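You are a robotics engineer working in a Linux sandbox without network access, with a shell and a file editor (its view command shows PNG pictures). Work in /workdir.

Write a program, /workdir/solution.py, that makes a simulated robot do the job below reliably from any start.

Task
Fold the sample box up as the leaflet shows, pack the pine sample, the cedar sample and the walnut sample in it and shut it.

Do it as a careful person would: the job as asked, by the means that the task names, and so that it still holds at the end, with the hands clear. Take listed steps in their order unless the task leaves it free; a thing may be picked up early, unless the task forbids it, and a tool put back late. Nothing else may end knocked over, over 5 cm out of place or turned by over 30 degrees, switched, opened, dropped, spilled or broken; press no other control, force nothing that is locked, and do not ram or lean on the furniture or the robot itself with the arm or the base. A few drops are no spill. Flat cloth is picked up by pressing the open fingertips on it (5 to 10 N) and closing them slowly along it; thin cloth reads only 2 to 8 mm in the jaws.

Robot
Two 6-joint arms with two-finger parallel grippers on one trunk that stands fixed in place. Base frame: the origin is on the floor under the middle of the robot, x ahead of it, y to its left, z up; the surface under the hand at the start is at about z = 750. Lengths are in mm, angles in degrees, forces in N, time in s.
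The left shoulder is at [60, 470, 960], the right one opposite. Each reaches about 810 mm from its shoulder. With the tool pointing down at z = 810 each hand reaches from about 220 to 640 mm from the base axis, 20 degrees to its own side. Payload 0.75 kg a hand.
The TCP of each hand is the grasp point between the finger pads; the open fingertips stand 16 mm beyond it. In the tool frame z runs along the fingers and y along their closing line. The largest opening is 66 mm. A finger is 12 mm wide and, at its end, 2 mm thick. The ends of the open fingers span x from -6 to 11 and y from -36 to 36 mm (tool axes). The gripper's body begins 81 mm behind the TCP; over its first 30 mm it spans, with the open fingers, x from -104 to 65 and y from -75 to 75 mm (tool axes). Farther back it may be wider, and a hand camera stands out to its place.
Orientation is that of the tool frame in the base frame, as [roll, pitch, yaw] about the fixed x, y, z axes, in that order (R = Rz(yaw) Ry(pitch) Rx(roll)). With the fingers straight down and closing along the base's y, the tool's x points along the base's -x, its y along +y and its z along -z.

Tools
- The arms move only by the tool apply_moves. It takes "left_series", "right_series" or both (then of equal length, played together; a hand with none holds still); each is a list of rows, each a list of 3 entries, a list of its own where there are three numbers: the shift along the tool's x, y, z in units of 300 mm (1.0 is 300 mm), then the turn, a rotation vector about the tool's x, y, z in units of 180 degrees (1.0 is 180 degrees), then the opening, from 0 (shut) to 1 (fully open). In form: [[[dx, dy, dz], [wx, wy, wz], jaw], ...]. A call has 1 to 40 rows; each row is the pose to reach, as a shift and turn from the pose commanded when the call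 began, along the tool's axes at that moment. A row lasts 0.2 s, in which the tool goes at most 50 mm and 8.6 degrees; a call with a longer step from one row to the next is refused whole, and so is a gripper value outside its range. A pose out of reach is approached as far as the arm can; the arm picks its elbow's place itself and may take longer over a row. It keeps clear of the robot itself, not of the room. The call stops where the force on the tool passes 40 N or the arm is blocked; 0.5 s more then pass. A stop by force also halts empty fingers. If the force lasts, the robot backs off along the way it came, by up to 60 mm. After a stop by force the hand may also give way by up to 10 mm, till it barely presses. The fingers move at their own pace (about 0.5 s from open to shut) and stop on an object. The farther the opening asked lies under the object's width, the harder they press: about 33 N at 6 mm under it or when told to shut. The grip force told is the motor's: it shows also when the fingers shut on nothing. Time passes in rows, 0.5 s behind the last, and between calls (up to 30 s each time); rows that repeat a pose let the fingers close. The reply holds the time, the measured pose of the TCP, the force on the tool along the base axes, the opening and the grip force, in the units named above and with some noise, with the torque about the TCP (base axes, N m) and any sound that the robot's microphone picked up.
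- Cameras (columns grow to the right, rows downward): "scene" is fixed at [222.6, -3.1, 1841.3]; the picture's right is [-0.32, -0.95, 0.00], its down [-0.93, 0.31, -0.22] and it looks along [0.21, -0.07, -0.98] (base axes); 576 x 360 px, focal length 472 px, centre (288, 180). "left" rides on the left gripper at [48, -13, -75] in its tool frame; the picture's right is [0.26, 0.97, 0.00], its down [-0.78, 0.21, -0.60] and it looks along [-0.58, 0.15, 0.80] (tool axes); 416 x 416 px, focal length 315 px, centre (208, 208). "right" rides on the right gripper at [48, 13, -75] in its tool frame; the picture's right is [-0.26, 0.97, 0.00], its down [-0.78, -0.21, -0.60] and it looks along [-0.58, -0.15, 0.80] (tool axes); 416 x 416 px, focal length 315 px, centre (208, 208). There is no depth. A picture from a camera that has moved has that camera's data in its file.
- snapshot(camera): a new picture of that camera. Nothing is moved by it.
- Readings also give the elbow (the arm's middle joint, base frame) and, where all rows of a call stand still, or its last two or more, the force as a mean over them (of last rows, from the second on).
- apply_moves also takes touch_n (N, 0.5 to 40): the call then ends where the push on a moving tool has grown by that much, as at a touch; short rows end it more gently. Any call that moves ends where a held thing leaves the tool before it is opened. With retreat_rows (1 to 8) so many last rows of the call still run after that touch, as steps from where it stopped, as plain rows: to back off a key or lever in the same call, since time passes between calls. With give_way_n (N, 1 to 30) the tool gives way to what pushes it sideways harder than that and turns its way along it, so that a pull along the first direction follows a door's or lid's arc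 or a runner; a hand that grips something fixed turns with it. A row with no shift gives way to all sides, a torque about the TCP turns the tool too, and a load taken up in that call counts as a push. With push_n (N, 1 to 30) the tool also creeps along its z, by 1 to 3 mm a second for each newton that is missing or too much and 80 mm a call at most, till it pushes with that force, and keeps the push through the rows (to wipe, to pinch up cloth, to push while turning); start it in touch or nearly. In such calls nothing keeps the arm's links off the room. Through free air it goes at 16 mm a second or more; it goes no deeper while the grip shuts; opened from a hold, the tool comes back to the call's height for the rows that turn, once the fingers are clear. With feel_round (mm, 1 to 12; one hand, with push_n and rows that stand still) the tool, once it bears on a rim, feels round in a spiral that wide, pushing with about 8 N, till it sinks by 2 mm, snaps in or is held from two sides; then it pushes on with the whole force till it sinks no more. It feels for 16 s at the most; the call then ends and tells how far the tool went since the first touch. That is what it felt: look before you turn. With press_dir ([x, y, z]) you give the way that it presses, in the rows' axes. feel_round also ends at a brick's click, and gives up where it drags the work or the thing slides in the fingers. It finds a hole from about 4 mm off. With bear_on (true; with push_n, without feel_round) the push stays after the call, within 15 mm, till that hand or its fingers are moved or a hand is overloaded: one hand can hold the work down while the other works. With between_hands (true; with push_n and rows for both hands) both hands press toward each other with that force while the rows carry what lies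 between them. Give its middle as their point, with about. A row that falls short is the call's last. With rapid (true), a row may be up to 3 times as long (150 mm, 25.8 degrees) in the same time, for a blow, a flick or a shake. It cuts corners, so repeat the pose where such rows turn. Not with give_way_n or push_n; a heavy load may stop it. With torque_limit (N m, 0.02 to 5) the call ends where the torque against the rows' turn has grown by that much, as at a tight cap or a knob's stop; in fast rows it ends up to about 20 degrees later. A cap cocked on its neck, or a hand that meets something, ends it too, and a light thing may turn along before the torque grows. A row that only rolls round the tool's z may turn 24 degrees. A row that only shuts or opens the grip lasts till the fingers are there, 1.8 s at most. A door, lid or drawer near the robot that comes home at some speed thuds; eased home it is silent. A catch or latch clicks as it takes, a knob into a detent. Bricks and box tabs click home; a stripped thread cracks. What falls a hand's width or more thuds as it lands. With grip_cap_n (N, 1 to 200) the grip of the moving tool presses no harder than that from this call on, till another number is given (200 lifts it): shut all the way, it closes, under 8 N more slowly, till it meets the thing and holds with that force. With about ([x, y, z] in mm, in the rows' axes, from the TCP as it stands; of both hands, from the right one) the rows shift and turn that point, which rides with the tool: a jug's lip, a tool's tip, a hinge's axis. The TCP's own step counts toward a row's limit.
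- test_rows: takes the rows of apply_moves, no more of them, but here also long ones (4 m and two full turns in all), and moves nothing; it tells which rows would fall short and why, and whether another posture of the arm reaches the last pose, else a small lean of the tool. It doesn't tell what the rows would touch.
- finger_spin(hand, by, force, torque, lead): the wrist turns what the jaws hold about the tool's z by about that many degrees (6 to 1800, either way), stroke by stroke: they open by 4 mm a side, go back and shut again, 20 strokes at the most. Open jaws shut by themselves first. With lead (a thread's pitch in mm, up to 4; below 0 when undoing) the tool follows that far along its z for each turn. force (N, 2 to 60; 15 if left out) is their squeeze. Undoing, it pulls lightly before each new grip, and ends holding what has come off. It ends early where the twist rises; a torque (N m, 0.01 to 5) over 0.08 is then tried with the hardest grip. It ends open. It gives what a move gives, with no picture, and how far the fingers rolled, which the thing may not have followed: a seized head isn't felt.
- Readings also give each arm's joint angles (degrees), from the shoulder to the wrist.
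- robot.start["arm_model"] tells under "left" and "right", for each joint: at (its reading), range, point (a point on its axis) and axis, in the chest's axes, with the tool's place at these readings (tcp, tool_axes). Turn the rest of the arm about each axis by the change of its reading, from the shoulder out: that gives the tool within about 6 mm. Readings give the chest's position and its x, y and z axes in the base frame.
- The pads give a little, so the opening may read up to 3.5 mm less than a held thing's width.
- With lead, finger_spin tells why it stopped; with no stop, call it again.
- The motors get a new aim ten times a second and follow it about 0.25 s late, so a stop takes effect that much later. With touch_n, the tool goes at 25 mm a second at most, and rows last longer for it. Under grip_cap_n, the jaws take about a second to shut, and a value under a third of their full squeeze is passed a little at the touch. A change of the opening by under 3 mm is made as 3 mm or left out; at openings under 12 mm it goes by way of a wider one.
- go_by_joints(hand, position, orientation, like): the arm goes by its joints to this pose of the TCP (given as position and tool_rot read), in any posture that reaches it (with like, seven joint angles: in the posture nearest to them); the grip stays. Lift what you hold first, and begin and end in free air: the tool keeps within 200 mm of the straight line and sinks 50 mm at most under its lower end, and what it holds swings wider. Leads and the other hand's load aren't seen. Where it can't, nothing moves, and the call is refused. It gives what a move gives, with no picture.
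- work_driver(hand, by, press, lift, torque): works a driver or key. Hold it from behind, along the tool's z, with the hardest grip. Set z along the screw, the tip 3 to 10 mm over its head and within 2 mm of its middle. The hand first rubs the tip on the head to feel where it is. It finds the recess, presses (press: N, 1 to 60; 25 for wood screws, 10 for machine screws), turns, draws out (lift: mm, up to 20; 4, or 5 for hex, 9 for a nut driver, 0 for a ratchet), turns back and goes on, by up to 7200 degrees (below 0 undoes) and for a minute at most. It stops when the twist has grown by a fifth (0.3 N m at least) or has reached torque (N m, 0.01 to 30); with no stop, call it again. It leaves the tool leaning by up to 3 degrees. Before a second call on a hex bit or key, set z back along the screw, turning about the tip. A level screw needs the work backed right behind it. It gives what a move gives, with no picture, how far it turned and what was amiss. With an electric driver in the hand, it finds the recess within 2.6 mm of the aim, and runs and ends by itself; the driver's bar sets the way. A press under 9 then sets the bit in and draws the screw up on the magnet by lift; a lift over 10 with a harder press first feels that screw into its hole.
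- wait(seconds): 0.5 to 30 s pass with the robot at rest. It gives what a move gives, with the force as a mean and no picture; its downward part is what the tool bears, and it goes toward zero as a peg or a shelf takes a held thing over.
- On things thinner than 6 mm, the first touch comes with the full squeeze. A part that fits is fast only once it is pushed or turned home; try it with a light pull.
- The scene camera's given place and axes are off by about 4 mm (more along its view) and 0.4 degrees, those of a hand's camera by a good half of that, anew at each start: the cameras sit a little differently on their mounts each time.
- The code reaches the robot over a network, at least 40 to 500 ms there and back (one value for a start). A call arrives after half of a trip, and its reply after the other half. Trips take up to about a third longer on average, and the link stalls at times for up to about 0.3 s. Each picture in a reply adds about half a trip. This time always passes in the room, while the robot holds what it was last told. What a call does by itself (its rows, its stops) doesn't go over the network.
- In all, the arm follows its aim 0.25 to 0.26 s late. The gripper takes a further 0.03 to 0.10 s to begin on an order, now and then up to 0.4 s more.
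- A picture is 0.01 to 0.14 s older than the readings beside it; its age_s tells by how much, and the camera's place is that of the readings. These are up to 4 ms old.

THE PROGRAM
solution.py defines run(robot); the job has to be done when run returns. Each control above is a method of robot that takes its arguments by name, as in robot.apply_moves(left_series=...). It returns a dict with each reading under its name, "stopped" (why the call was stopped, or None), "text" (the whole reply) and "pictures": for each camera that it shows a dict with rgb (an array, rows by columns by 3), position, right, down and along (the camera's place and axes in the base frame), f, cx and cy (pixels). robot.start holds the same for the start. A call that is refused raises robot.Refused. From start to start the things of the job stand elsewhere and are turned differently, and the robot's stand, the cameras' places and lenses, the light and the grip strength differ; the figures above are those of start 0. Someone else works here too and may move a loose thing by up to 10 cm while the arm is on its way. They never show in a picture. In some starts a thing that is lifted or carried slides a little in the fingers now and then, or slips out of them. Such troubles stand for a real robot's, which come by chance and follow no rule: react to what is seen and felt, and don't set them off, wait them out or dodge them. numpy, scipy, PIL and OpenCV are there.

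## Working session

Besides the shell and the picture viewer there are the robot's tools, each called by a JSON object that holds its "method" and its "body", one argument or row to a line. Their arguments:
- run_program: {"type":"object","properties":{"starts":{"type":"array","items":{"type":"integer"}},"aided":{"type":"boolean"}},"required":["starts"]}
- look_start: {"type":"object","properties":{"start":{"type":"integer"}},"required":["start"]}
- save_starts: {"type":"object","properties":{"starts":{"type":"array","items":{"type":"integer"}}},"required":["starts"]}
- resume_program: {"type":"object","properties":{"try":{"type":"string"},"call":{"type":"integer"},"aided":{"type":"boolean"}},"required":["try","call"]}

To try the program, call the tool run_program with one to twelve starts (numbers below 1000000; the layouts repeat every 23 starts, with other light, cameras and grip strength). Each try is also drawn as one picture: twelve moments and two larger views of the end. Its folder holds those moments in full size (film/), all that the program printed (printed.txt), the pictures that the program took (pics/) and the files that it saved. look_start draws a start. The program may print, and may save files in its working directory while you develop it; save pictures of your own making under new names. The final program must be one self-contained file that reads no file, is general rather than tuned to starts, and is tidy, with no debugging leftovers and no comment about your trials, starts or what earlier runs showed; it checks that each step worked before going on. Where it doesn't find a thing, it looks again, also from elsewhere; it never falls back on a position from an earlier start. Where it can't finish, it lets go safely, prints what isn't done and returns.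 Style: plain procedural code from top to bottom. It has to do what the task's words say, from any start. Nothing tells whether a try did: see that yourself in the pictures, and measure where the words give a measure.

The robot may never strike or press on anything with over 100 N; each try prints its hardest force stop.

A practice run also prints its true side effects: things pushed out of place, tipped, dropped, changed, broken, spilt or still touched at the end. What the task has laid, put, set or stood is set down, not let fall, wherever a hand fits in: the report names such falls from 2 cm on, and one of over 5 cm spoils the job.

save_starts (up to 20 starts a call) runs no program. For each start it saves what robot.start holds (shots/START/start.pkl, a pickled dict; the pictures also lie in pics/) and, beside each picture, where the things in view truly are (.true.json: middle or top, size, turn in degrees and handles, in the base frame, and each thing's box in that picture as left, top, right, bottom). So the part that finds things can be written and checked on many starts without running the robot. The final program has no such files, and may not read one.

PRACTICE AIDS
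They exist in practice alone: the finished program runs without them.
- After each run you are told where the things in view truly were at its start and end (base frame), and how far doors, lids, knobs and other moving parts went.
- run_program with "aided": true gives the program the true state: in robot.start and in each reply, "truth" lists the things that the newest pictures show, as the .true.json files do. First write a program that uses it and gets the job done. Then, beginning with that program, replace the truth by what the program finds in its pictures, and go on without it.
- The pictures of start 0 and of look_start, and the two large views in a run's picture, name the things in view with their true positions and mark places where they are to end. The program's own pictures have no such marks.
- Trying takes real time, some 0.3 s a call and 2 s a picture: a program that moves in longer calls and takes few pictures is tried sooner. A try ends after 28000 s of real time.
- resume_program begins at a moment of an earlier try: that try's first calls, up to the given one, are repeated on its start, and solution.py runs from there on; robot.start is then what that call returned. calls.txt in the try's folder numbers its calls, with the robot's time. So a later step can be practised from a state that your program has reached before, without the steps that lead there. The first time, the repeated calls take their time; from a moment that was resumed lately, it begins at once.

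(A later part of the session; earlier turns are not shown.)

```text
truly, at the start (base frame, mm): sample box middle [474.0, 46.0, 751.0], turned 8.0 degrees; pine sample middle [334.0, -297.0, 763.0], turned -104.0 degrees; sample box inside top [474.0, 48.0, 753.0], turned 8.0 degrees; cedar sample middle [439.0, -285.0, 763.0], turned -111.0 degrees; walnut sample middle [590.0, -323.0, 763.0], turned -52.0 degrees; sample box left side middle [363.0, 30.0, 751.0], turned to 0.0 degrees (shut 90.0, open 0.0); sample box left back ear middle [346.0, 145.0, 751.0], turned to 0.0 degrees (shut 90.0, open 0.0); sample box inner wall middle [500.0, -126.0, 751.0], turned to 0.0 degrees (shut 90.0, open 0.0); sample box wall top middle [496.0, -98.0, 751.0], turned to -0.0 degrees (shut 90.0, open 0.0); sample box left front ear middle [381.0, -86.0, 751.0], turned to -0.0 degrees (shut 90.0, open 0.0); sample box front wall middle [491.0, -70.0, 751.0], turned to -0.0 degrees (shut 90.0, open 0.0); sample box back wall middle [457.0, 162.0, 751.0], turned to -0.0 degrees (shut 90.0, open 0.0); sample box left lid wing middle [339.0, 261.0, 751.0], turned to 0.0 degrees (shut 90.0, open 0.0); sample box lid middle [440.0, 273.0, 751.0], turned to 0.0 degrees (shut 90.0, open 0.0); sample box right front ear middle [602.0, -53.0, 751.0], turned to -0.0 degrees (shut 90.0, open 0.0); sample box right side middle [585.0, 63.0, 751.0], turned to 0.0 degrees (shut 90.0, open 0.0)
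truly, at the end (base frame, mm): sample box wall top middle [402.0, -43.0, 803.0], turned to 89.3 degrees (shut 90.0, open 0.0); sample box front wall middle [402.0, -46.0, 777.0], turned to 89.5 degrees (shut 90.0, open 0.0); sample box inner wall middle [402.0, -39.0, 777.0], turned to 90.3 degrees (shut 90.0, open 0.0); sample box lid flap middle [402.0, -35.0, 778.0], turned to 85.9 degrees (shut 90.0, open 0.0); sample box lid middle [401.0, 53.0, 801.0], turned to 93.4 degrees (shut 90.0, open 0.0); sample box left lid wing middle [319.0, 49.0, 781.0], turned to 87.9 degrees (shut 90.0, open 0.0); sample box right side middle [488.0, 46.0, 777.0], turned to 90.2 degrees (shut 90.0, open 0.0); sample box left side middle [315.0, 45.0, 777.0], turned to 89.5 degrees (shut 90.0, open 0.0); sample box back wall middle [400.0, 138.0, 777.0], turned to 87.6 degrees (shut 90.0, open 0.0); leaflet middle [736.0, 59.0, 883.0], turned -88.0 degrees
truly, parts that move: sample box left side turns from 90 (shut) to 0 (open) degrees: 0 at the start, 0 to 161.5 on the way, 89.5 at the end; sample box left back ear turns from 90 (shut) to 0 (open) degrees: 0 at the start, -78.9 to 159.6 on the way, 89.4 at the end; sample box inner wall turns from 90 (shut) to 0 (open) degrees: 0 at the start, 0 to 123 on the way, 90.3 at the end; sample box wall top turns from 90 (shut) to 0 (open) degrees: -0 at the start, -0 to 90.4 on the way, 89.3 at the end; sample box left front ear turns from 90 (shut) to 0 (open) degrees: -0 at the start, -78.9 to 129 on the way, 89.6 at the end; sample box front wall turns from 90 (shut) to 0 (open) degrees: -0 at the start, -0.1 to 90.9 on the way, 89.5 at the end; sample box back wall turns from 90 (shut) to 0 (open) degrees: -0 at the start, -1.6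 to 90.6 on the way, 87.6 at the end; sample box left lid wing turns from 90 (shut) to 0 (open) degrees: 0 at the start, 0 to 149.8 on the way, 87.9 at the end
The box is folded, packed and shut.

start 583: the program ran to its end; ended at 930 s after 444 calls; force stops 0; side effects: none; picture: runs/139_start583/film.png
truly, at the start (base frame, mm): sample box middle [452.0, 20.0, 751.0], turned 0.0 degrees; pine sample middle [316.0, -282.0, 763.0], turned -103.0 degrees; sample box inside top [452.0, 22.0, 753.0], turned 0.0 degrees; cedar sample middle [440.0, -281.0, 763.0], turned -108.0 degrees; walnut sample middle [534.0, -278.0, 763.0], turned -90.0 degrees; sample box left side middle [340.0, 21.0, 751.0], turned to 0.0 degrees (shut 90.0, open 0.0); sample box left back ear middle [340.0, 137.0, 751.0], turned to 0.0 degrees (shut 90.0, open 0.0); sample box left front ear middle [339.0, -97.0, 751.0], turned to -0.0 degrees (shut 90.0, open 0.0); sample box back wall middle [452.0, 137.0, 751.0], turned to -0.0 degrees (shut 90.0, open 0.0); sample box front wall middle [451.0, -97.0, 751.0], turned to -0.0 degrees (shut 90.0, open 0.0); sample box wall top middle [451.0, -126.0, 751.0], turned to -0.0 degrees (shut 90.0, open 0.0); sample box right side middle [564.0, 19.0, 751.0], turned to 0.0 degrees (shut 90.0, open 0.0); sample box left lid wing middle [351.0, 253.0, 751.0], turned to 0.0 degrees (shut 90.0, open 0.0); sample box inner wall middle [451.0, -154.0, 751.0], turned to 0.0 degrees (shut 90.0, open 0.0); sample box right back ear middle [564.0, 136.0, 751.0], turned to 0.0 degrees (shut 90.0, open 0.0); sample box lid middle [453.0, 249.0, 751.0], turned to 0.0 degrees (shut 90.0, open 0.0)
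truly, at the end (base frame, mm): sample box wall top middle [395.0, -51.0, 802.0], turned to 90.7 degrees (shut 90.0, open 0.0); sample box lid flap middle [395.0, -43.0, 784.0], turned to 86.6 degrees (shut 90.0, open 0.0); sample box front wall middle [395.0, -54.0, 777.0], turned to 89.5 degrees (shut 90.0, open 0.0); sample box inner wall middle [395.0, -48.0, 777.0], turned to 89.8 degrees (shut 90.0, open 0.0); sample box lid middle [396.0, 45.0, 804.0], turned to 91.7 degrees (shut 90.0, open 0.0); sample box left lid wing middle [314.0, 42.0, 784.0], turned to 88.0 degrees (shut 90.0, open 0.0); sample box right side middle [483.0, 36.0, 777.0], turned to 89.9 degrees (shut 90.0, open 0.0); sample box left side middle [310.0, 39.0, 777.0], turned to 89.9 degrees (shut 90.0, open 0.0); sample box back wall middle [398.0, 130.0, 777.0], turned to 87.4 degrees (shut 90.0, open 0.0); leaflet middle [732.0, 46.0, 883.0], turned -85.0 degrees
truly, parts that move: sample box left side turns from 90 (shut) to 0 (open) degrees: 0 at the start, 0 to 161 on the way, 89.9 at the end; sample box left back ear turns from 90 (shut) to 0 (open) degrees: 0 at the start, -78.7 to 157 on the way, 89.4 at the end; sample box left front ear turns from 90 (shut) to 0 (open) degrees: -0 at the start, -78.7 to 148.9 on the way, 89.6 at the end; sample box back wall turns from 90 (shut) to 0 (open) degrees: -0 at the start, -0.6 to 90.6 on the way, 87.4 at the end; sample box front wall turns from 90 (shut) to 0 (open) degrees: -0 at the start, -0.1 to 90.6 on the way, 89.5 at the end; sample box wall top turns from 90 (shut) to 0 (open) degrees: -0 at the start, -0 to 97 on the way, 90.7 at the end; sample box right side turns from 90 (shut) to 0 (open) degrees: 0 at the start, 0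 to 160.8 on the way, 89.9 at the end; sample box left lid wing turns from 90 (shut) to 0 (open) degrees: 0 at the start, 0 to 150.7 on the way, 88 at the end
The box is folded, packed and shut.

start 584: the program ran to its end; ended at 869 s after 465 calls; force stops 0; side effects: none; picture: runs/139_start584/film.png
truly, at the start (base frame, mm): sample box middle [429.0, -27.0, 751.0], turned 6.0 degrees; pine sample middle [336.0, -298.0, 763.0], turned -63.0 degrees; sample box inside top [429.0, -26.0, 753.0], turned 6.0 degrees; cedar sample middle [478.0, -308.0, 763.0], turned -90.0 degrees; walnut sample middle [557.0, -262.0, 763.0], turned -119.0 degrees; sample box left side middle [318.0, -39.0, 751.0], turned to 0.0 degrees (shut 90.0, open 0.0); sample box left back ear middle [306.0, 77.0, 751.0], turned to 0.0 degrees (shut 90.0, open 0.0); sample box back wall middle [417.0, 89.0, 751.0], turned to -0.0 degrees (shut 90.0, open 0.0); sample box left front ear middle [330.0, -156.0, 751.0], turned to -0.0 degrees (shut 90.0, open 0.0); sample box left lid wing middle [304.0, 194.0, 751.0], turned to 0.0 degrees (shut 90.0, open 0.0); sample box front wall middle [441.0, -144.0, 751.0], turned to -0.0 degrees (shut 90.0, open 0.0); sample box lid middle [406.0, 201.0, 751.0], turned to 0.0 degrees (shut 90.0, open 0.0); sample box right side middle [541.0, -16.0, 751.0], turned to 0.0 degrees (shut 90.0, open 0.0); sample box right back ear middle [529.0, 100.0, 751.0], turned to 0.0 degrees (shut 90.0, open 0.0); sample box wall top middle [444.0, -173.0, 751.0], turned to -0.0 degrees (shut 90.0, open 0.0); sample box inner wall middle [447.0, -201.0, 751.0], turned to 0.0 degrees (shut 90.0, open 0.0)
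truly, at the end (base frame, mm): sample box wall top middle [398.0, -45.0, 802.0], turned to 91.0 degrees (shut 90.0, open 0.0); sample box lid flap middle [399.0, -37.0, 782.0], turned to 86.3 degrees (shut 90.0, open 0.0); sample box front wall middle [398.0, -48.0, 777.0], turned to 89.5 degrees (shut 90.0, open 0.0); sample box inner wall middle [398.0, -41.0, 777.0], turned to 89.2 degrees (shut 90.0, open 0.0); sample box lid middle [401.0, 51.0, 803.0], turned to 92.2 degrees (shut 90.0, open 0.0); sample box left lid wing middle [318.0, 50.0, 783.0], turned to 88.0 degrees (shut 90.0, open 0.0); sample box right side middle [487.0, 41.0, 777.0], turned to 90.7 degrees (shut 90.0, open 0.0); sample box left side middle [314.0, 46.0, 777.0], turned to 90.0 degrees (shut 90.0, open 0.0); sample box back wall middle [403.0, 136.0, 777.0], turned to 87.5 degrees (shut 90.0, open 0.0)
truly, parts that move: sample box left side turns from 90 (shut) to 0 (open) degrees: 0 at the start, 0 to 161.1 on the way, 90 at the end; sample box left back ear turns from 90 (shut) to 0 (open) degrees: 0 at the start, -78.9 to 158 on the way, 89.5 at the end; sample box back wall turns from 90 (shut) to 0 (open) degrees: -0 at the start, -0.9 to 90.6 on the way, 87.5 at the end; sample box left front ear turns from 90 (shut) to 0 (open) degrees: -0 at the start, -78.9 to 150 on the way, 89.6 at the end; sample box left lid wing turns from 90 (shut) to 0 (open) degrees: 0 at the start, 0 to 150.3 on the way, 88 at the end; sample box front wall turns from 90 (shut) to 0 (open) degrees: -0 at the start, -0.1 to 90.5 on the way, 89.5 at the end; sample box lid turns from 90 (shut) to 0 (open) degrees: 0 at the start, -1.2 to 92.3 on the way, 92.2 at the end; sample box right side turns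 from 90 (shut) to 0 (open) degrees: 0 at the start, 0 to 160.9 on the way, 90.7 at the end
packing the walnut sample: a move was stopped: stopped in row 1 (right hand): the held thing left the tool; the commanded pose is now the measured one
The box is folded, packed and shut.

start 585: the program ran to its end; ended at 849 s after 428 calls; force stops 0; side effects: none; picture: runs/139_start585/film.png
truly, at the start (base frame, mm): sample box middle [415.0, 32.0, 751.0], turned 1.0 degrees; pine sample middle [345.0, -292.0, 763.0], turned -109.0 degrees; sample box inside top [415.0, 33.0, 753.0], turned 1.0 degrees; cedar sample middle [449.0, -342.0, 763.0], turned -102.0 degrees; walnut sample middle [571.0, -330.0, 763.0], turned -74.0 degrees; sample box left side middle [303.0, 30.0, 751.0], turned to 0.0 degrees (shut 90.0, open 0.0); sample box left front ear middle [305.0, -87.0, 751.0], turned to -0.0 degrees (shut 90.0, open 0.0); sample box front wall middle [417.0, -86.0, 751.0], turned to -0.0 degrees (shut 90.0, open 0.0); sample box left back ear middle [302.0, 147.0, 751.0], turned to 0.0 degrees (shut 90.0, open 0.0); sample box wall top middle [417.0, -114.0, 751.0], turned to -0.0 degrees (shut 90.0, open 0.0); sample box inner wall middle [418.0, -143.0, 751.0], turned to 0.0 degrees (shut 90.0, open 0.0); sample box back wall middle [414.0, 149.0, 751.0], turned to -0.0 degrees (shut 90.0, open 0.0); sample box right side middle [528.0, 33.0, 751.0], turned to 0.0 degrees (shut 90.0, open 0.0); sample box right front ear middle [529.0, -84.0, 751.0], turned to -0.0 degrees (shut 90.0, open 0.0); sample box left lid wing middle [310.0, 263.0, 751.0], turned to 0.0 degrees (shut 90.0, open 0.0); sample box right back ear middle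 [526.0, 150.0, 751.0], turned to 0.0 degrees (shut 90.0, open 0.0)
truly, at the end (base frame, mm): sample box wall top middle [400.0, -48.0, 803.0], turned to 90.3 degrees (shut 90.0, open 0.0); sample box front wall middle [400.0, -51.0, 777.0], turned to 89.5 degrees (shut 90.0, open 0.0); sample box lid flap middle [400.0, -39.0, 781.0], turned to 86.6 degrees (shut 90.0, open 0.0); sample box inner wall middle [400.0, -44.0, 777.0], turned to 89.5 degrees (shut 90.0, open 0.0); sample box lid middle [399.0, 48.0, 802.0], turned to 92.5 degrees (shut 90.0, open 0.0); sample box right lid wing middle [482.0, 45.0, 783.0], turned to 88.2 degrees (shut 90.0, open 0.0); sample box left lid wing middle [317.0, 44.0, 783.0], turned to 88.1 degrees (shut 90.0, open 0.0); sample box right side middle [486.0, 41.0, 777.0], turned to 90.4 degrees (shut 90.0, open 0.0); sample box left side middle [313.0, 41.0, 777.0], turned to 90.5 degrees (shut 90.0, open 0.0); sample box back wall middle [399.0, 134.0, 777.0], turned to 87.5 degrees (shut 90.0, open 0.0); leaflet middle [748.0, 55.0, 883.0], turned -91.0 degrees
truly, parts that move: sample box left side turns from 90 (shut) to 0 (open) degrees: 0 at the start, 0 to 161.1 on the way, 90.5 at the end; sample box left front ear turns from 90 (shut) to 0 (open) degrees: -0 at the start, -78.8 to 148.9 on the way, 89.6 at the end; sample box front wall turns from 90 (shut) to 0 (open) degrees: -0 at the start, -0.1 to 90.6 on the way, 89.5 at the end; sample box left back ear turns from 90 (shut) to 0 (open) degrees: 0 at the start, -78.9 to 160.7 on the way, 89.5 at the end; sample box wall top turns from 90 (shut) to 0 (open) degrees: -0 at the start, -0 to 97 on the way, 90.3 at the end; sample box inner wall turns from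 90 (shut) to 0 (open) degrees: 0 at the start, 0 to 113.1 on the way, 89.5 at the end; sample box back wall turns from 90 (shut) to 0 (open) degrees: -0 at the start, -1.3 to 90.6 on the way, 87.5 at the end; sample box right side turns from 90 (shut) to 0 (open) degrees: 0 at the start, 0 to 161 on the way, 90.4 at the end
The box is folded, packed and shut.

start 586: the program ran to its end; ended at 829 s after 422 calls; force stops 0; side effects: none; picture: runs/139_start586/film.png
truly, at the start (base frame, mm): sample box middle [426.0, 21.0, 751.0], turned 9.0 degrees; pine sample middle [342.0, -305.0, 763.0], turned -108.0 degrees; sample box inside top [426.0, 22.0, 753.0], turned 9.0 degrees; cedar sample middle [502.0, -342.0, 763.0], turned -120.0 degrees; walnut sample middle [602.0, -254.0, 763.0], turned -96.0 degrees; sample box left side middle [315.0, 4.0, 751.0], turned to 0.0 degrees (shut 90.0, open 0.0); sample box left back ear middle [298.0, 119.0, 751.0], turned to 0.0 degrees (shut 90.0, open 0.0); sample box back wall middle [408.0, 137.0, 751.0], turned to -0.0 degrees (shut 90.0, open 0.0); sample box left front ear middle [333.0, -112.0, 751.0], turned to -0.0 degrees (shut 90.0, open 0.0); sample box front wall middle [444.0, -95.0, 751.0], turned to -0.0 degrees (shut 90.0, open 0.0); sample box wall top middle [448.0, -124.0, 751.0], turned to -0.0 degrees (shut 90.0, open 0.0); sample box right side middle [537.0, 38.0, 751.0], turned to 0.0 degrees (shut 90.0, open 0.0); sample box inner wall middle [453.0, -152.0, 751.0], turned to 0.0 degrees (shut 90.0, open 0.0); sample box right back ear middle [519.0, 153.0, 751.0], turned to 0.0 degrees (shut 90.0, open 0.0); sample box left lid wing middle [290.0, 235.0, 751.0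], turned to 0.0 degrees (shut 90.0, open 0.0); sample box lid middle [391.0, 247.0, 751.0], turned to 0.0 degrees (shut 90.0, open 0.0)
truly, at the end (base frame, mm): sample box wall top middle [395.0, -44.0, 803.0], turned to 90.1 degrees (shut 90.0, open 0.0); sample box front wall middle [395.0, -47.0, 777.0], turned to 89.5 degrees (shut 90.0, open 0.0); sample box lid flap middle [395.0, -36.0, 780.0], turned to 85.6 degrees (shut 90.0, open 0.0); sample box inner wall middle [395.0, -41.0, 777.0], turned to 90.2 degrees (shut 90.0, open 0.0); sample box lid middle [395.0, 52.0, 802.0], turned to 93.0 degrees (shut 90.0, open 0.0); sample box right lid wing middle [478.0, 48.0, 782.0], turned to 89.0 degrees (shut 90.0, open 0.0); sample box right side middle [482.0, 44.0, 777.0], turned to 90.0 degrees (shut 90.0, open 0.0); sample box left lid wing middle [313.0, 48.0, 782.0], turned to 88.0 degrees (shut 90.0, open 0.0); sample box left side middle [309.0, 45.0, 777.0], turned to 89.9 degrees (shut 90.0, open 0.0); sample box back wall middle [395.0, 137.0, 777.0], turned to 87.5 degrees (shut 90.0, open 0.0)
truly, parts that move: sample box left side turns from 90 (shut) to 0 (open) degrees: 0 at the start, 0 to 161 on the way, 89.9 at the end; sample box left back ear turns from 90 (shut) to 0 (open) degrees: 0 at the start, -78.8 to 160.4 on the way, 89.5 at the end; sample box back wall turns from 90 (shut) to 0 (open) degrees: -0 at the start, -0.8 to 90.6 on the way, 87.5 at the end; sample box left front ear turns from 90 (shut) to 0 (open) degrees: -0 at the start, -78.8 to 151 on the way, 89.6 at the end; sample box front wall turns from 90 (shut) to 0 (open) degrees: -0 at the start, -0.1 to 90.6 on the way, 89.5 at the end; sample box wall top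 turns from 90 (shut) to 0 (open) degrees: -0 at the start, -0 to 96.8 on the way, 90.1 at the end; sample box right side turns from 90 (shut) to 0 (open) degrees: 0 at the start, 0 to 160.9 on the way, 90 at the end; sample box inner wall turns from 90 (shut) to 0 (open) degrees: 0 at the start, 0 to 115.3 on the way, 90.2 at the end
The box is folded, packed and shut.

start 587: the program ran to its end; ended at 927 s after 450 calls; force stops 0; side effects: none; picture: runs/139_start587/film.png
truly, at the start (base frame, mm): sample box middle [386.0, -4.0, 751.0], turned 5.0 degrees; pine sample middle [354.0, -311.0, 763.0], turned -85.0 degrees; sample box inside top [386.0, -2.0, 753.0], turned 5.0 degrees; cedar sample middle [454.0, -314.0, 763.0], turned -83.0 degrees; walnut sample middle [572.0, -326.0, 763.0], turned -118.0 degrees; sample box left side middle [274.0, -14.0, 751.0], turned to -0.0 degrees (shut 90.0, open 0.0); sample box back wall middle [375.0, 113.0, 751.0], turned to -0.0 degrees (shut 90.0, open 0.0); sample box left back ear middle [264.0, 102.0, 751.0], turned to 0.0 degrees (shut 90.0, open 0.0); sample box front wall middle [396.0, -121.0, 751.0], turned to -0.0 degrees (shut 90.0, open 0.0); sample box right side middle [497.0, 6.0, 751.0], turned to 0.0 degrees (shut 90.0, open 0.0); sample box left front ear middle [285.0, -131.0, 751.0], turned to -0.0 degrees (shut 90.0, open 0.0); sample box wall top middle [399.0, -150.0, 751.0], turned to -0.0 degrees (shut 90.0, open 0.0); sample box right back ear middle [487.0, 122.0, 751.0], turned to 0.0 degrees (shut 90.0, open 0.0); sample box inner wall middle [401.0, -178.0, 751.0], turned to 0.0 degrees (shut 90.0, open 0.0); sample box right front ear middle [508.0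, -111.0, 751.0], turned to -0.0 degrees (shut 90.0, open 0.0); sample box lid middle [365.0, 224.0, 751.0], turned to 0.0 degrees (shut 90.0, open 0.0)
truly, at the end (base frame, mm): sample box wall top middle [386.0, -54.0, 803.0], turned to 90.3 degrees (shut 90.0, open 0.0); sample box front wall middle [386.0, -57.0, 777.0], turned to 89.5 degrees (shut 90.0, open 0.0); sample box inner wall middle [386.0, -51.0, 777.0], turned to 90.0 degrees (shut 90.0, open 0.0); sample box lid flap middle [387.0, -46.0, 775.0], turned to 84.1 degrees (shut 90.0, open 0.0); sample box lid middle [389.0, 41.0, 799.0], turned to 94.3 degrees (shut 90.0, open 0.0); sample box right side middle [476.0, 32.0, 777.0], turned to 89.7 degrees (shut 90.0, open 0.0); sample box right lid wing middle [472.0, 36.0, 779.0], turned to 88.0 degrees (shut 90.0, open 0.0); sample box left lid wing middle [307.0, 41.0, 779.0], turned to 88.9 degrees (shut 90.0, open 0.0); sample box left side middle [302.0, 37.0, 777.0], turned to 89.7 degrees (shut 90.0, open 0.0); sample box back wall middle [392.0, 127.0, 777.0], turned to 87.7 degrees (shut 90.0, open 0.0)
truly, parts that move: sample box left side turns from 90 (shut) to 0 (open) degrees: -0 at the start, -0 to 161.1 on the way, 89.7 at the end; sample box back wall turns from 90 (shut) to 0 (open) degrees: -0 at the start, -0.5 to 90.6 on the way, 87.7 at the end; sample box left back ear turns from 90 (shut) to 0 (open) degrees: 0 at the start, -78.9 to 160 on the way, 89.7 at the end; sample box front wall turns from 90 (shut) to 0 (open) degrees: -0 at the start, -0.1 to 90.6 on the way, 89.5 at the end; sample box right side turns from 90 (shut) to 0 (open) degrees: 0 at the start, 0 to 161.2 on the way, 89.7 at the end; sample box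 left front ear turns from 90 (shut) to 0 (open) degrees: -0 at the start, -78.9 to 154 on the way, 89.6 at the end; sample box wall top turns from 90 (shut) to 0 (open) degrees: -0 at the start, -0 to 92.1 on the way, 90.3 at the end; sample box right back ear turns from 90 (shut) to 0 (open) degrees: 0 at the start, -78.9 to 159 on the way, 89.6 at the end
The box is folded, packed and shut.
```

```bash
cd /workdir; cat tmp/chk.py; python3 tmp/chk.py 139_start593 139_start596 139_start618 139_start579 139_start580 139_start581 && cp tmp/a.png tmp/a1.png && python3 tmp/chk.py 139_start582 139_start583 139_start584 139_start585 139_start586 139_start587 && cp tmp/a.png tmp/a2.png; cmp solution.py bak/solution139.py
```

```text
import sys,glob,json,numpy as np
from PIL import Image,ImageDraw
cols=[]
for run in sys.argv[1:]:
    L=sorted(glob.glob('runs/%s/pics/*left.png'%run)); R=sorted(glob.glob('runs/%s/pics/*right.png'%run))
    num=lambda f:int(f.split('/')[-1][:3])
    looks=[r for r in R if any(0<num(r)-num(l)<=2 for l in L)]
    ims=[Image.open(f).convert('RGB').crop((90,50,330,330)) for f in looks[-3:]]
    ImageDraw.Draw(ims[0]).text((3,3),run,fill=(0,255,255)); cols.append(np.vstack([np.array(i) for i in ims]))
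Image.fromarray(np.hstack(cols)).save('tmp/a.png')
```

View /workdir/tmp/a1.png

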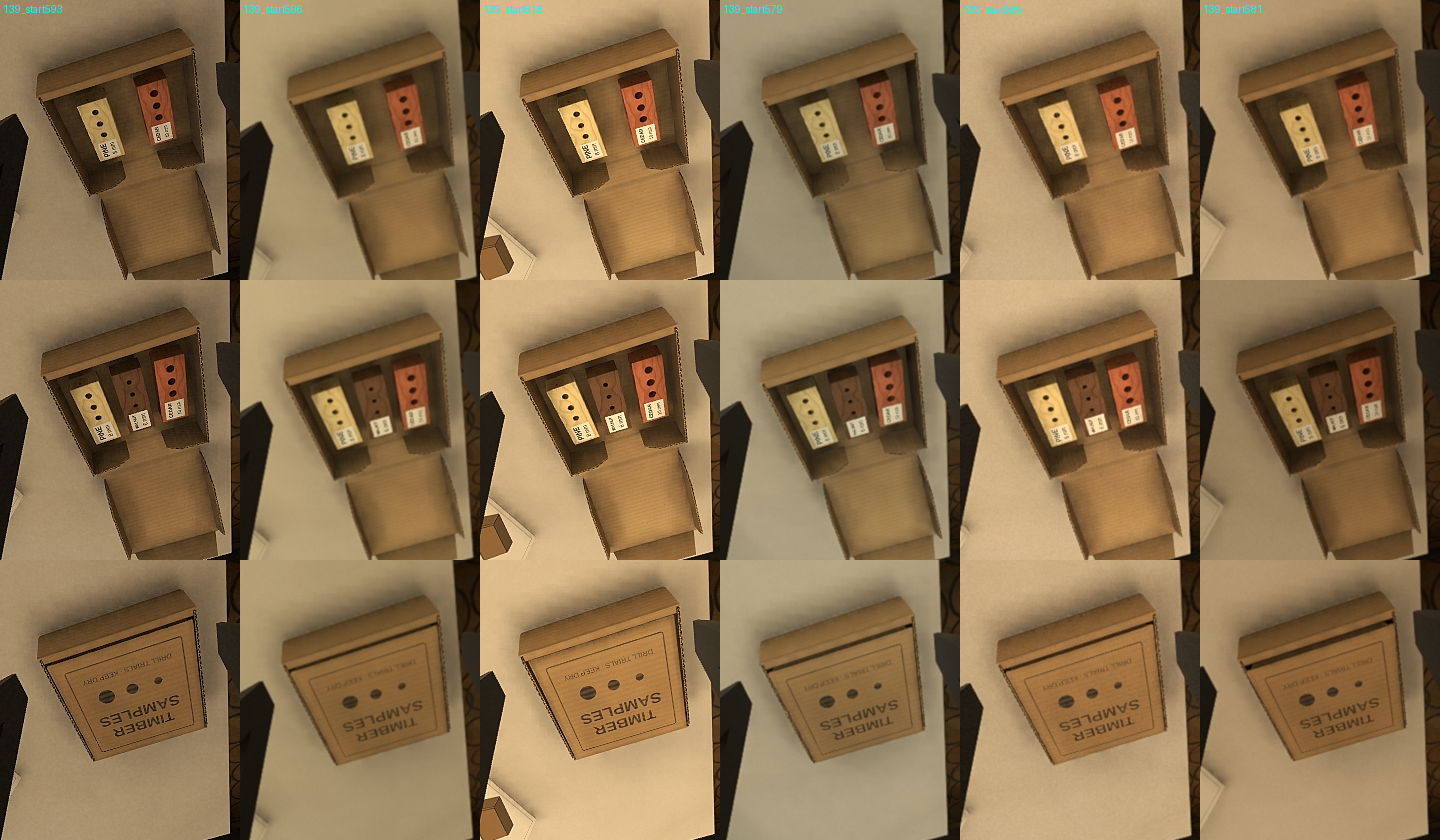

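View /workdir/tmp/a2.png

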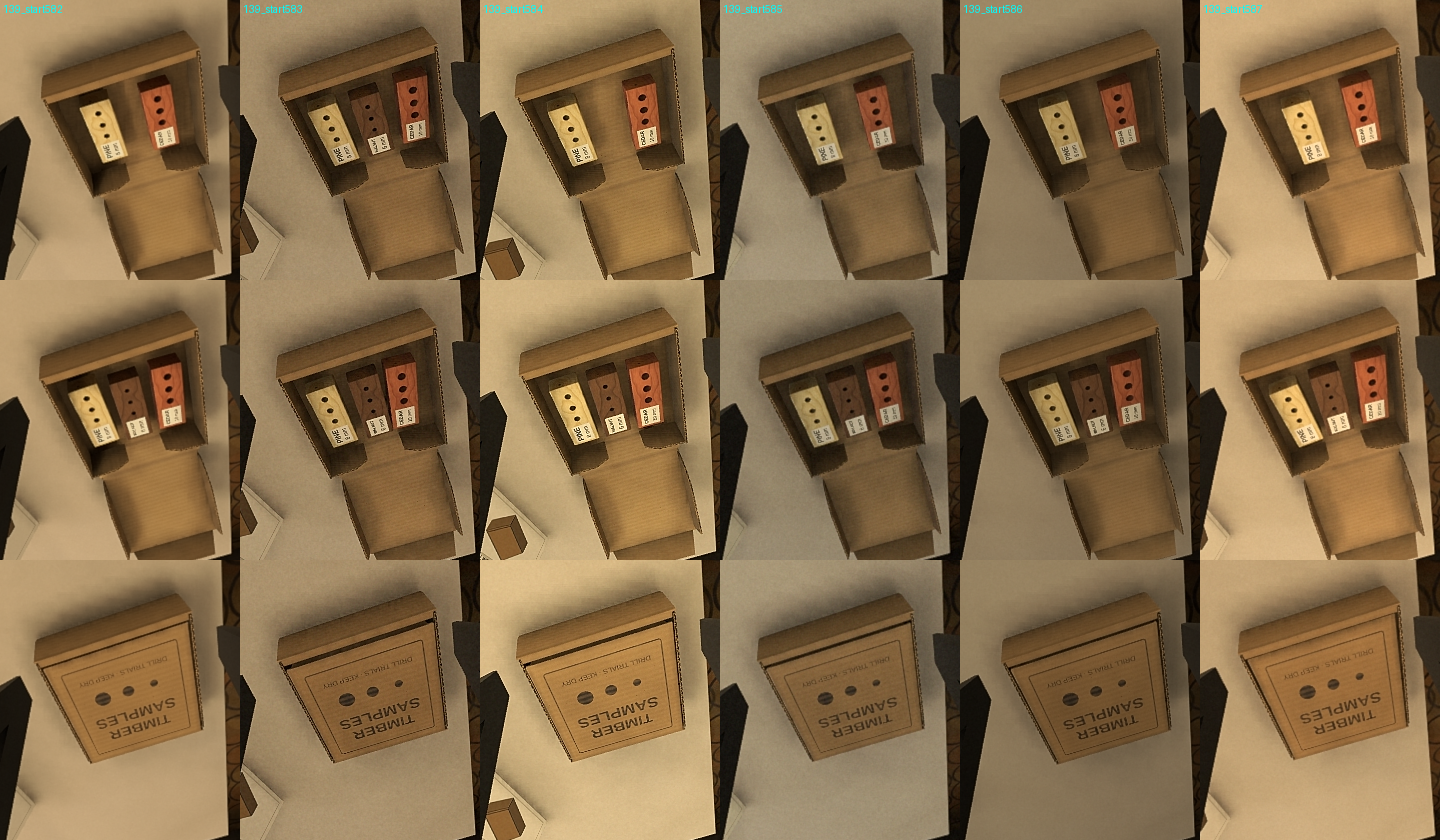

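```bash
cd /workdir && grep -n "#" solution.py | cut -c1-140; grep -n -i "open(\|pickle\|truth\|trial\|earlier\|debug\|import " solution.py | cut -c1-140; python3 -m pyflakes solution.py 2>&1 | head; head -12 solution.py
```

```text
14:JOINTS = [0, 1, 3, 4, 5, 6]                              # the readings that belong to real joints
15:SPRING = np.array([82.0, 250, 220, 30, 70, 21])          # N m / rad
16:LAG = np.radians([0.24, 0.72, 0.52, 0.2, 0.17, 0.35])      # by which friction keeps each joint behind
17:SAG = np.radians([0.0, 0.16, 0.13, 0.0, 0.0, 0.0])       # per N m of the arm's own weight
29:# ---------------------------------------------------------------- geometry
55:# ---------------------------------------------------------------- arm model
128:# ---------------------------------------------------------------- motion
317:# ---------------------------------------------------------------- the box
319:# panel: (the panel that it hangs on, the direction in which it lies when flat, how far out its crease runs)
330:# how far each panel is folded, in degrees; the narrow wall top is taken to be folded as far as the inner wall
362:# ---------------------------------------------------------------- pictures of the flat blank
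547:# ---------------------------------------------------------------- pictures of the partly folded box
851:# ---------------------------------------------------------------- finding and placing the blank
947:# ---------------------------------------------------------------- folding
1325:# ---------------------------------------------------------------- pictures of the samples
1363:            cedar = label[1] - 2 * label[0] + hole / 130 > 0.3      # redder and lighter than walnut, with wider holes
1598:# ---------------------------------------------------------------- the job
2:import itertools
3:import re
4:from types import SimpleNamespace
6:import cv2
7:import numpy as np
8:from scipy import ndimage
9:from scipy.optimize import least_squares
10:from scipy.spatial import cKDTree
11:from scipy.spatial.transform import Rotation
python3.13: No module named pyflakes
"""Folds the sample box, packs the three wood samples in it and shuts it."""
import itertools
import re
from types import SimpleNamespace

import cv2
import numpy as np
from scipy import ndimage
from scipy.optimize import least_squares
from scipy.spatial import cKDTree
from scipy.spatial.transform import Rotation
```

{"method": "run_program", "body": {
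  "starts": [588,589,590,591,592,594,597,598,599,600,601]
}}

```text
start 588: the program ran to its end; ended at 871 s after 470 calls; force stops 0; side effects: none; picture: runs/140_start588/film.png
truly, at the start (base frame, mm): sample box middle [407.0, 33.0, 751.0], turned 17.0 degrees; pine sample middle [355.0, -329.0, 763.0], turned -91.0 degrees; sample box inside top [407.0, 35.0, 753.0], turned 17.0 degrees; cedar sample middle [463.0, -238.0, 763.0], turned -94.0 degrees; walnut sample middle [566.0, -263.0, 763.0], turned -99.0 degrees; sample box left side middle [300.0, 1.0, 751.0], turned to 0.0 degrees (shut 90.0, open 0.0); sample box left back ear middle [266.0, 113.0, 751.0], turned to 0.0 degrees (shut 90.0, open 0.0); sample box back wall middle [374.0, 146.0, 751.0], turned to -0.0 degrees (shut 90.0, open 0.0); sample box left front ear middle [334.0, -111.0, 751.0], turned to -0.0 degrees (shut 90.0, open 0.0); sample box front wall middle [441.0, -79.0, 751.0], turned to -0.0 degrees (shut 90.0, open 0.0); sample box wall top middle [450.0, -107.0, 751.0], turned to -0.0 degrees (shut 90.0, open 0.0); sample box right side middle [515.0, 66.0, 751.0], turned to 0.0 degrees (shut 90.0, open 0.0); sample box inner wall middle [458.0, -134.0, 751.0], turned to -0.0 degrees (shut 90.0, open 0.0); sample box right back ear middle [481.0, 178.0, 751.0], turned to 0.0 degrees (shut 90.0, open 0.0); sample box right front ear middle [549.0, -47.0, 751.0], turned to -0.0 degrees (shut 90.0, open 0.0); sample box left lid wing middle [243.0, 227.0, 751.0], turned to 0.0 degrees (shut 90.0, open 0.0)
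truly, at the end (base frame, mm): sample box wall top middle [398.0, -44.0, 802.0], turned to 91.1 degrees (shut 90.0, open 0.0); sample box lid flap middle [398.0, -36.0, 784.0], turned to 86.8 degrees (shut 90.0, open 0.0); sample box front wall middle [398.0, -47.0, 777.0], turned to 89.5 degrees (shut 90.0, open 0.0); sample box inner wall middle [398.0, -40.0, 777.0], turned to 89.0 degrees (shut 90.0, open 0.0); sample box lid middle [396.0, 52.0, 804.0], turned to 91.8 degrees (shut 90.0, open 0.0); sample box left lid wing middle [314.0, 47.0, 784.0], turned to 88.0 degrees (shut 90.0, open 0.0); sample box right side middle [483.0, 47.0, 777.0], turned to 90.1 degrees (shut 90.0, open 0.0); sample box left side middle [310.0, 43.0, 777.0], turned to 90.1 degrees (shut 90.0, open 0.0); sample box back wall middle [394.0, 138.0, 777.0], turned to 87.4 degrees (shut 90.0, open 0.0); leaflet middle [743.0, -35.0, 883.0], turned -87.0 degrees
truly, parts that move: sample box left side turns from 90 (shut) to 0 (open) degrees: 0 at the start, 0 to 160.9 on the way, 90.1 at the end; sample box left back ear turns from 90 (shut) to 0 (open) degrees: 0 at the start, -78.5 to 157.5 on the way, 89.5 at the end; sample box back wall turns from 90 (shut) to 0 (open) degrees: -0 at the start, -1.1 to 90.6 on the way, 87.4 at the end; sample box left front ear turns from 90 (shut) to 0 (open) degrees: -0 at the start, -78.5 to 157 on the way, 89.6 at the end; sample box front wall turns from 90 (shut) to 0 (open) degrees: -0 at the start, -0.1 to 90.6 on the way, 89.5 at the end; sample box wall top turns from 90 (shut) to 0 (open) degrees: -0 at the start, -0 to 97.2 on the way, 91.1 at the end; sample box right side turns from 90 (shut) to 0 (open) degrees: 0 at the start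, 0 to 161 on the way, 90.1 at the end; sample box inner wall turns from 90 (shut) to 0 (open) degrees: -0 at the start, -0 to 110.6 on the way, 89 at the end
packing the pine sample: a move was stopped: stopped in row 4 (right hand): the held thing left the tool; the commanded pose is now the measured one
packing the cedar sample: a move was stopped: stopped in row 6 (right hand): the held thing left the tool; the commanded pose is now the measured one
The box is folded, packed and shut.

start 589: the program ran to its end; ended at 862 s after 431 calls; force stops 0; side effects: none; picture: runs/140_start589/film.png
truly, at the start (base frame, mm): sample box middle [453.0, 42.0, 751.0], turned 19.0 degrees; pine sample middle [371.0, -297.0, 763.0], turned -70.0 degrees; sample box inside top [452.0, 44.0, 753.0], turned 19.0 degrees; cedar sample middle [467.0, -294.0, 763.0], turned -62.0 degrees; walnut sample middle [588.0, -278.0, 763.0], turned -114.0 degrees; sample box left side middle [346.0, 6.0, 751.0], turned to 0.0 degrees (shut 90.0, open 0.0); sample box left back ear middle [309.0, 117.0, 751.0], turned to 0.0 degrees (shut 90.0, open 0.0); sample box left front ear middle [384.0, -105.0, 751.0], turned to -0.0 degrees (shut 90.0, open 0.0); sample box back wall middle [415.0, 153.0, 751.0], turned to -0.0 degrees (shut 90.0, open 0.0); sample box front wall middle [490.0, -69.0, 751.0], turned to -0.0 degrees (shut 90.0, open 0.0); sample box wall top middle [499.0, -96.0, 751.0], turned to -0.0 degrees (shut 90.0, open 0.0); sample box right side middle [559.0, 78.0, 751.0], turned to 0.0 degrees (shut 90.0, open 0.0); sample box left lid wing middle [281.0, 230.0, 751.0], turned to 0.0 degrees (shut 90.0, open 0.0); sample box inner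 wall middle [509.0, -123.0, 751.0], turned to 0.0 degrees (shut 90.0, open 0.0); sample box lid middle [379.0, 259.0, 751.0], turned to 0.0 degrees (shut 90.0, open 0.0); sample box right back ear middle [521.0, 189.0, 751.0], turned to 0.0 degrees (shut 90.0, open 0.0)
truly, at the end (base frame, mm): sample box wall top middle [394.0, -43.0, 802.0], turned to 90.6 degrees (shut 90.0, open 0.0); sample box front wall middle [394.0, -46.0, 777.0], turned to 89.5 degrees (shut 90.0, open 0.0); sample box lid flap middle [394.0, -35.0, 781.0], turned to 86.5 degrees (shut 90.0, open 0.0); sample box inner wall middle [394.0, -39.0, 777.0], turned to 89.0 degrees (shut 90.0, open 0.0); sample box lid middle [395.0, 53.0, 802.0], turned to 92.8 degrees (shut 90.0, open 0.0); sample box right side middle [481.0, 45.0, 777.0], turned to 90.0 degrees (shut 90.0, open 0.0); sample box left lid wing middle [312.0, 50.0, 782.0], turned to 88.0 degrees (shut 90.0, open 0.0); sample box left side middle [308.0, 46.0, 777.0], turned to 89.9 degrees (shut 90.0, open 0.0); sample box back wall middle [396.0, 138.0, 777.0], turned to 87.5 degrees (shut 90.0, open 0.0)
truly, parts that move: sample box left side turns from 90 (shut) to 0 (open) degrees: 0 at the start, 0 to 161 on the way, 89.9 at the end; sample box left back ear turns from 90 (shut) to 0 (open) degrees: 0 at the start, -78.6 to 158.6 on the way, 89.5 at the end; sample box left front ear turns from 90 (shut) to 0 (open) degrees: -0 at the start, -78.7 to 152.7 on the way, 89.6 at the end; sample box back wall turns from 90 (shut) to 0 (open) degrees: -0 at the start, -1.1 to 90.6 on the way, 87.5 at the end; sample box front wall turns from 90 (shut) to 0 (open) degrees: -0 at the start, -0.1 to 90.5 on the way, 89.5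 at the end; sample box wall top turns from 90 (shut) to 0 (open) degrees: -0 at the start, -0 to 97.1 on the way, 90.6 at the end; sample box right side turns from 90 (shut) to 0 (open) degrees: 0 at the start, 0 to 161 on the way, 90 at the end; sample box left lid wing turns from 90 (shut) to 0 (open) degrees: 0 at the start, 0 to 149.8 on the way, 88 at the end
The box is folded, packed and shut.

start 590: the program ran to its end; ended at 856 s after 450 calls; force stops 0; side effects: none; picture: runs/140_start590/film.png
truly, at the start (base frame, mm): sample box middle [405.0, 35.0, 751.0], turned 2.0 degrees; pine sample middle [362.0, -259.0, 763.0], turned -61.0 degrees; sample box inside top [405.0, 37.0, 753.0], turned 2.0 degrees; cedar sample middle [508.0, -316.0, 763.0], turned -121.0 degrees; walnut sample middle [589.0, -198.0, 763.0], turned -86.0 degrees; sample box left side middle [293.0, 32.0, 751.0], turned to 0.0 degrees (shut 90.0, open 0.0); sample box left back ear middle [290.0, 149.0, 751.0], turned to 0.0 degrees (shut 90.0, open 0.0); sample box back wall middle [402.0, 152.0, 751.0], turned to -0.0 degrees (shut 90.0, open 0.0); sample box left front ear middle [296.0, -86.0, 751.0], turned to -0.0 degrees (shut 90.0, open 0.0); sample box inner wall middle [409.0, -140.0, 751.0], turned to 0.0 degrees (shut 90.0, open 0.0); sample box front wall middle [408.0, -82.0, 751.0], turned to -0.0 degrees (shut 90.0, open 0.0); sample box left lid wing middle [297.0, 265.0, 751.0], turned to 0.0 degrees (shut 90.0, open 0.0); sample box wall top middle [409.0, -111.0, 751.0], turned to -0.0 degrees (shut 90.0, open 0.0); sample box lid middle [399.0, 264.0, 751.0], turned to 0.0 degrees (shut 90.0, open 0.0); sample box right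 side middle [517.0, 38.0, 751.0], turned to 0.0 degrees (shut 90.0, open 0.0); sample box right back ear middle [514.0, 154.0, 751.0], turned to 0.0 degrees (shut 90.0, open 0.0)
truly, at the end (base frame, mm): sample box wall top middle [394.0, -47.0, 802.0], turned to 91.4 degrees (shut 90.0, open 0.0); sample box front wall middle [394.0, -50.0, 777.0], turned to 89.5 degrees (shut 90.0, open 0.0); sample box lid flap middle [394.0, -39.0, 782.0], turned to 86.1 degrees (shut 90.0, open 0.0); sample box inner wall middle [394.0, -44.0, 777.0], turned to 89.1 degrees (shut 90.0, open 0.0); sample box lid middle [394.0, 49.0, 803.0], turned to 92.3 degrees (shut 90.0, open 0.0); sample box right lid wing middle [477.0, 45.0, 783.0], turned to 88.0 degrees (shut 90.0, open 0.0); sample box left lid wing middle [312.0, 45.0, 783.0], turned to 88.0 degrees (shut 90.0, open 0.0); sample box right side middle [481.0, 42.0, 777.0], turned to 90.1 degrees (shut 90.0, open 0.0); sample box left side middle [308.0, 42.0, 777.0], turned to 89.9 degrees (shut 90.0, open 0.0); sample box back wall middle [394.0, 134.0, 777.0], turned to 87.5 degrees (shut 90.0, open 0.0); leaflet middle [754.0, -60.0, 883.0], turned -88.0 degrees
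truly, parts that move: sample box left side turns from 90 (shut) to 0 (open) degrees: 0 at the start, 0 to 161.2 on the way, 89.9 at the end; sample box left back ear turns from 90 (shut) to 0 (open) degrees: 0 at the start, -78.9 to 160.5 on the way, 89.5 at the end; sample box back wall turns from 90 (shut) to 0 (open) degrees: -0 at the start, -0.6 to 90.6 on the way, 87.5 at the end; sample box left front ear turns from 90 (shut) to 0 (open) degrees: -0 at the start, -78.9 to 154.6 on the way, 89.6 at the end; sample box inner wall turns from 90 (shut) to 0 (open) degrees: 0 at the start, 0 to 115 on the way, 89.1 at the end; sample box front wall turns from 90 (shut) to 0 (open) degrees: -0 at the start, -0.1 to 90.5 on the way, 89.5 at the end; sample box left lid wing turns from 90 (shut) to 0 (open) degrees: 0 at the start, -0.2 to 150.4 on the way, 88 at the end; sample box wall top turns from 90 (shut) to 0 (open) degrees: -0 at the start, -0 to 96.4 on the way, 91.4 at the end
The box is folded, packed and shut.

start 591: the program ran to its end; ended at 824 s after 418 calls; force stops 0; side effects: none; picture: runs/140_start591/film.png
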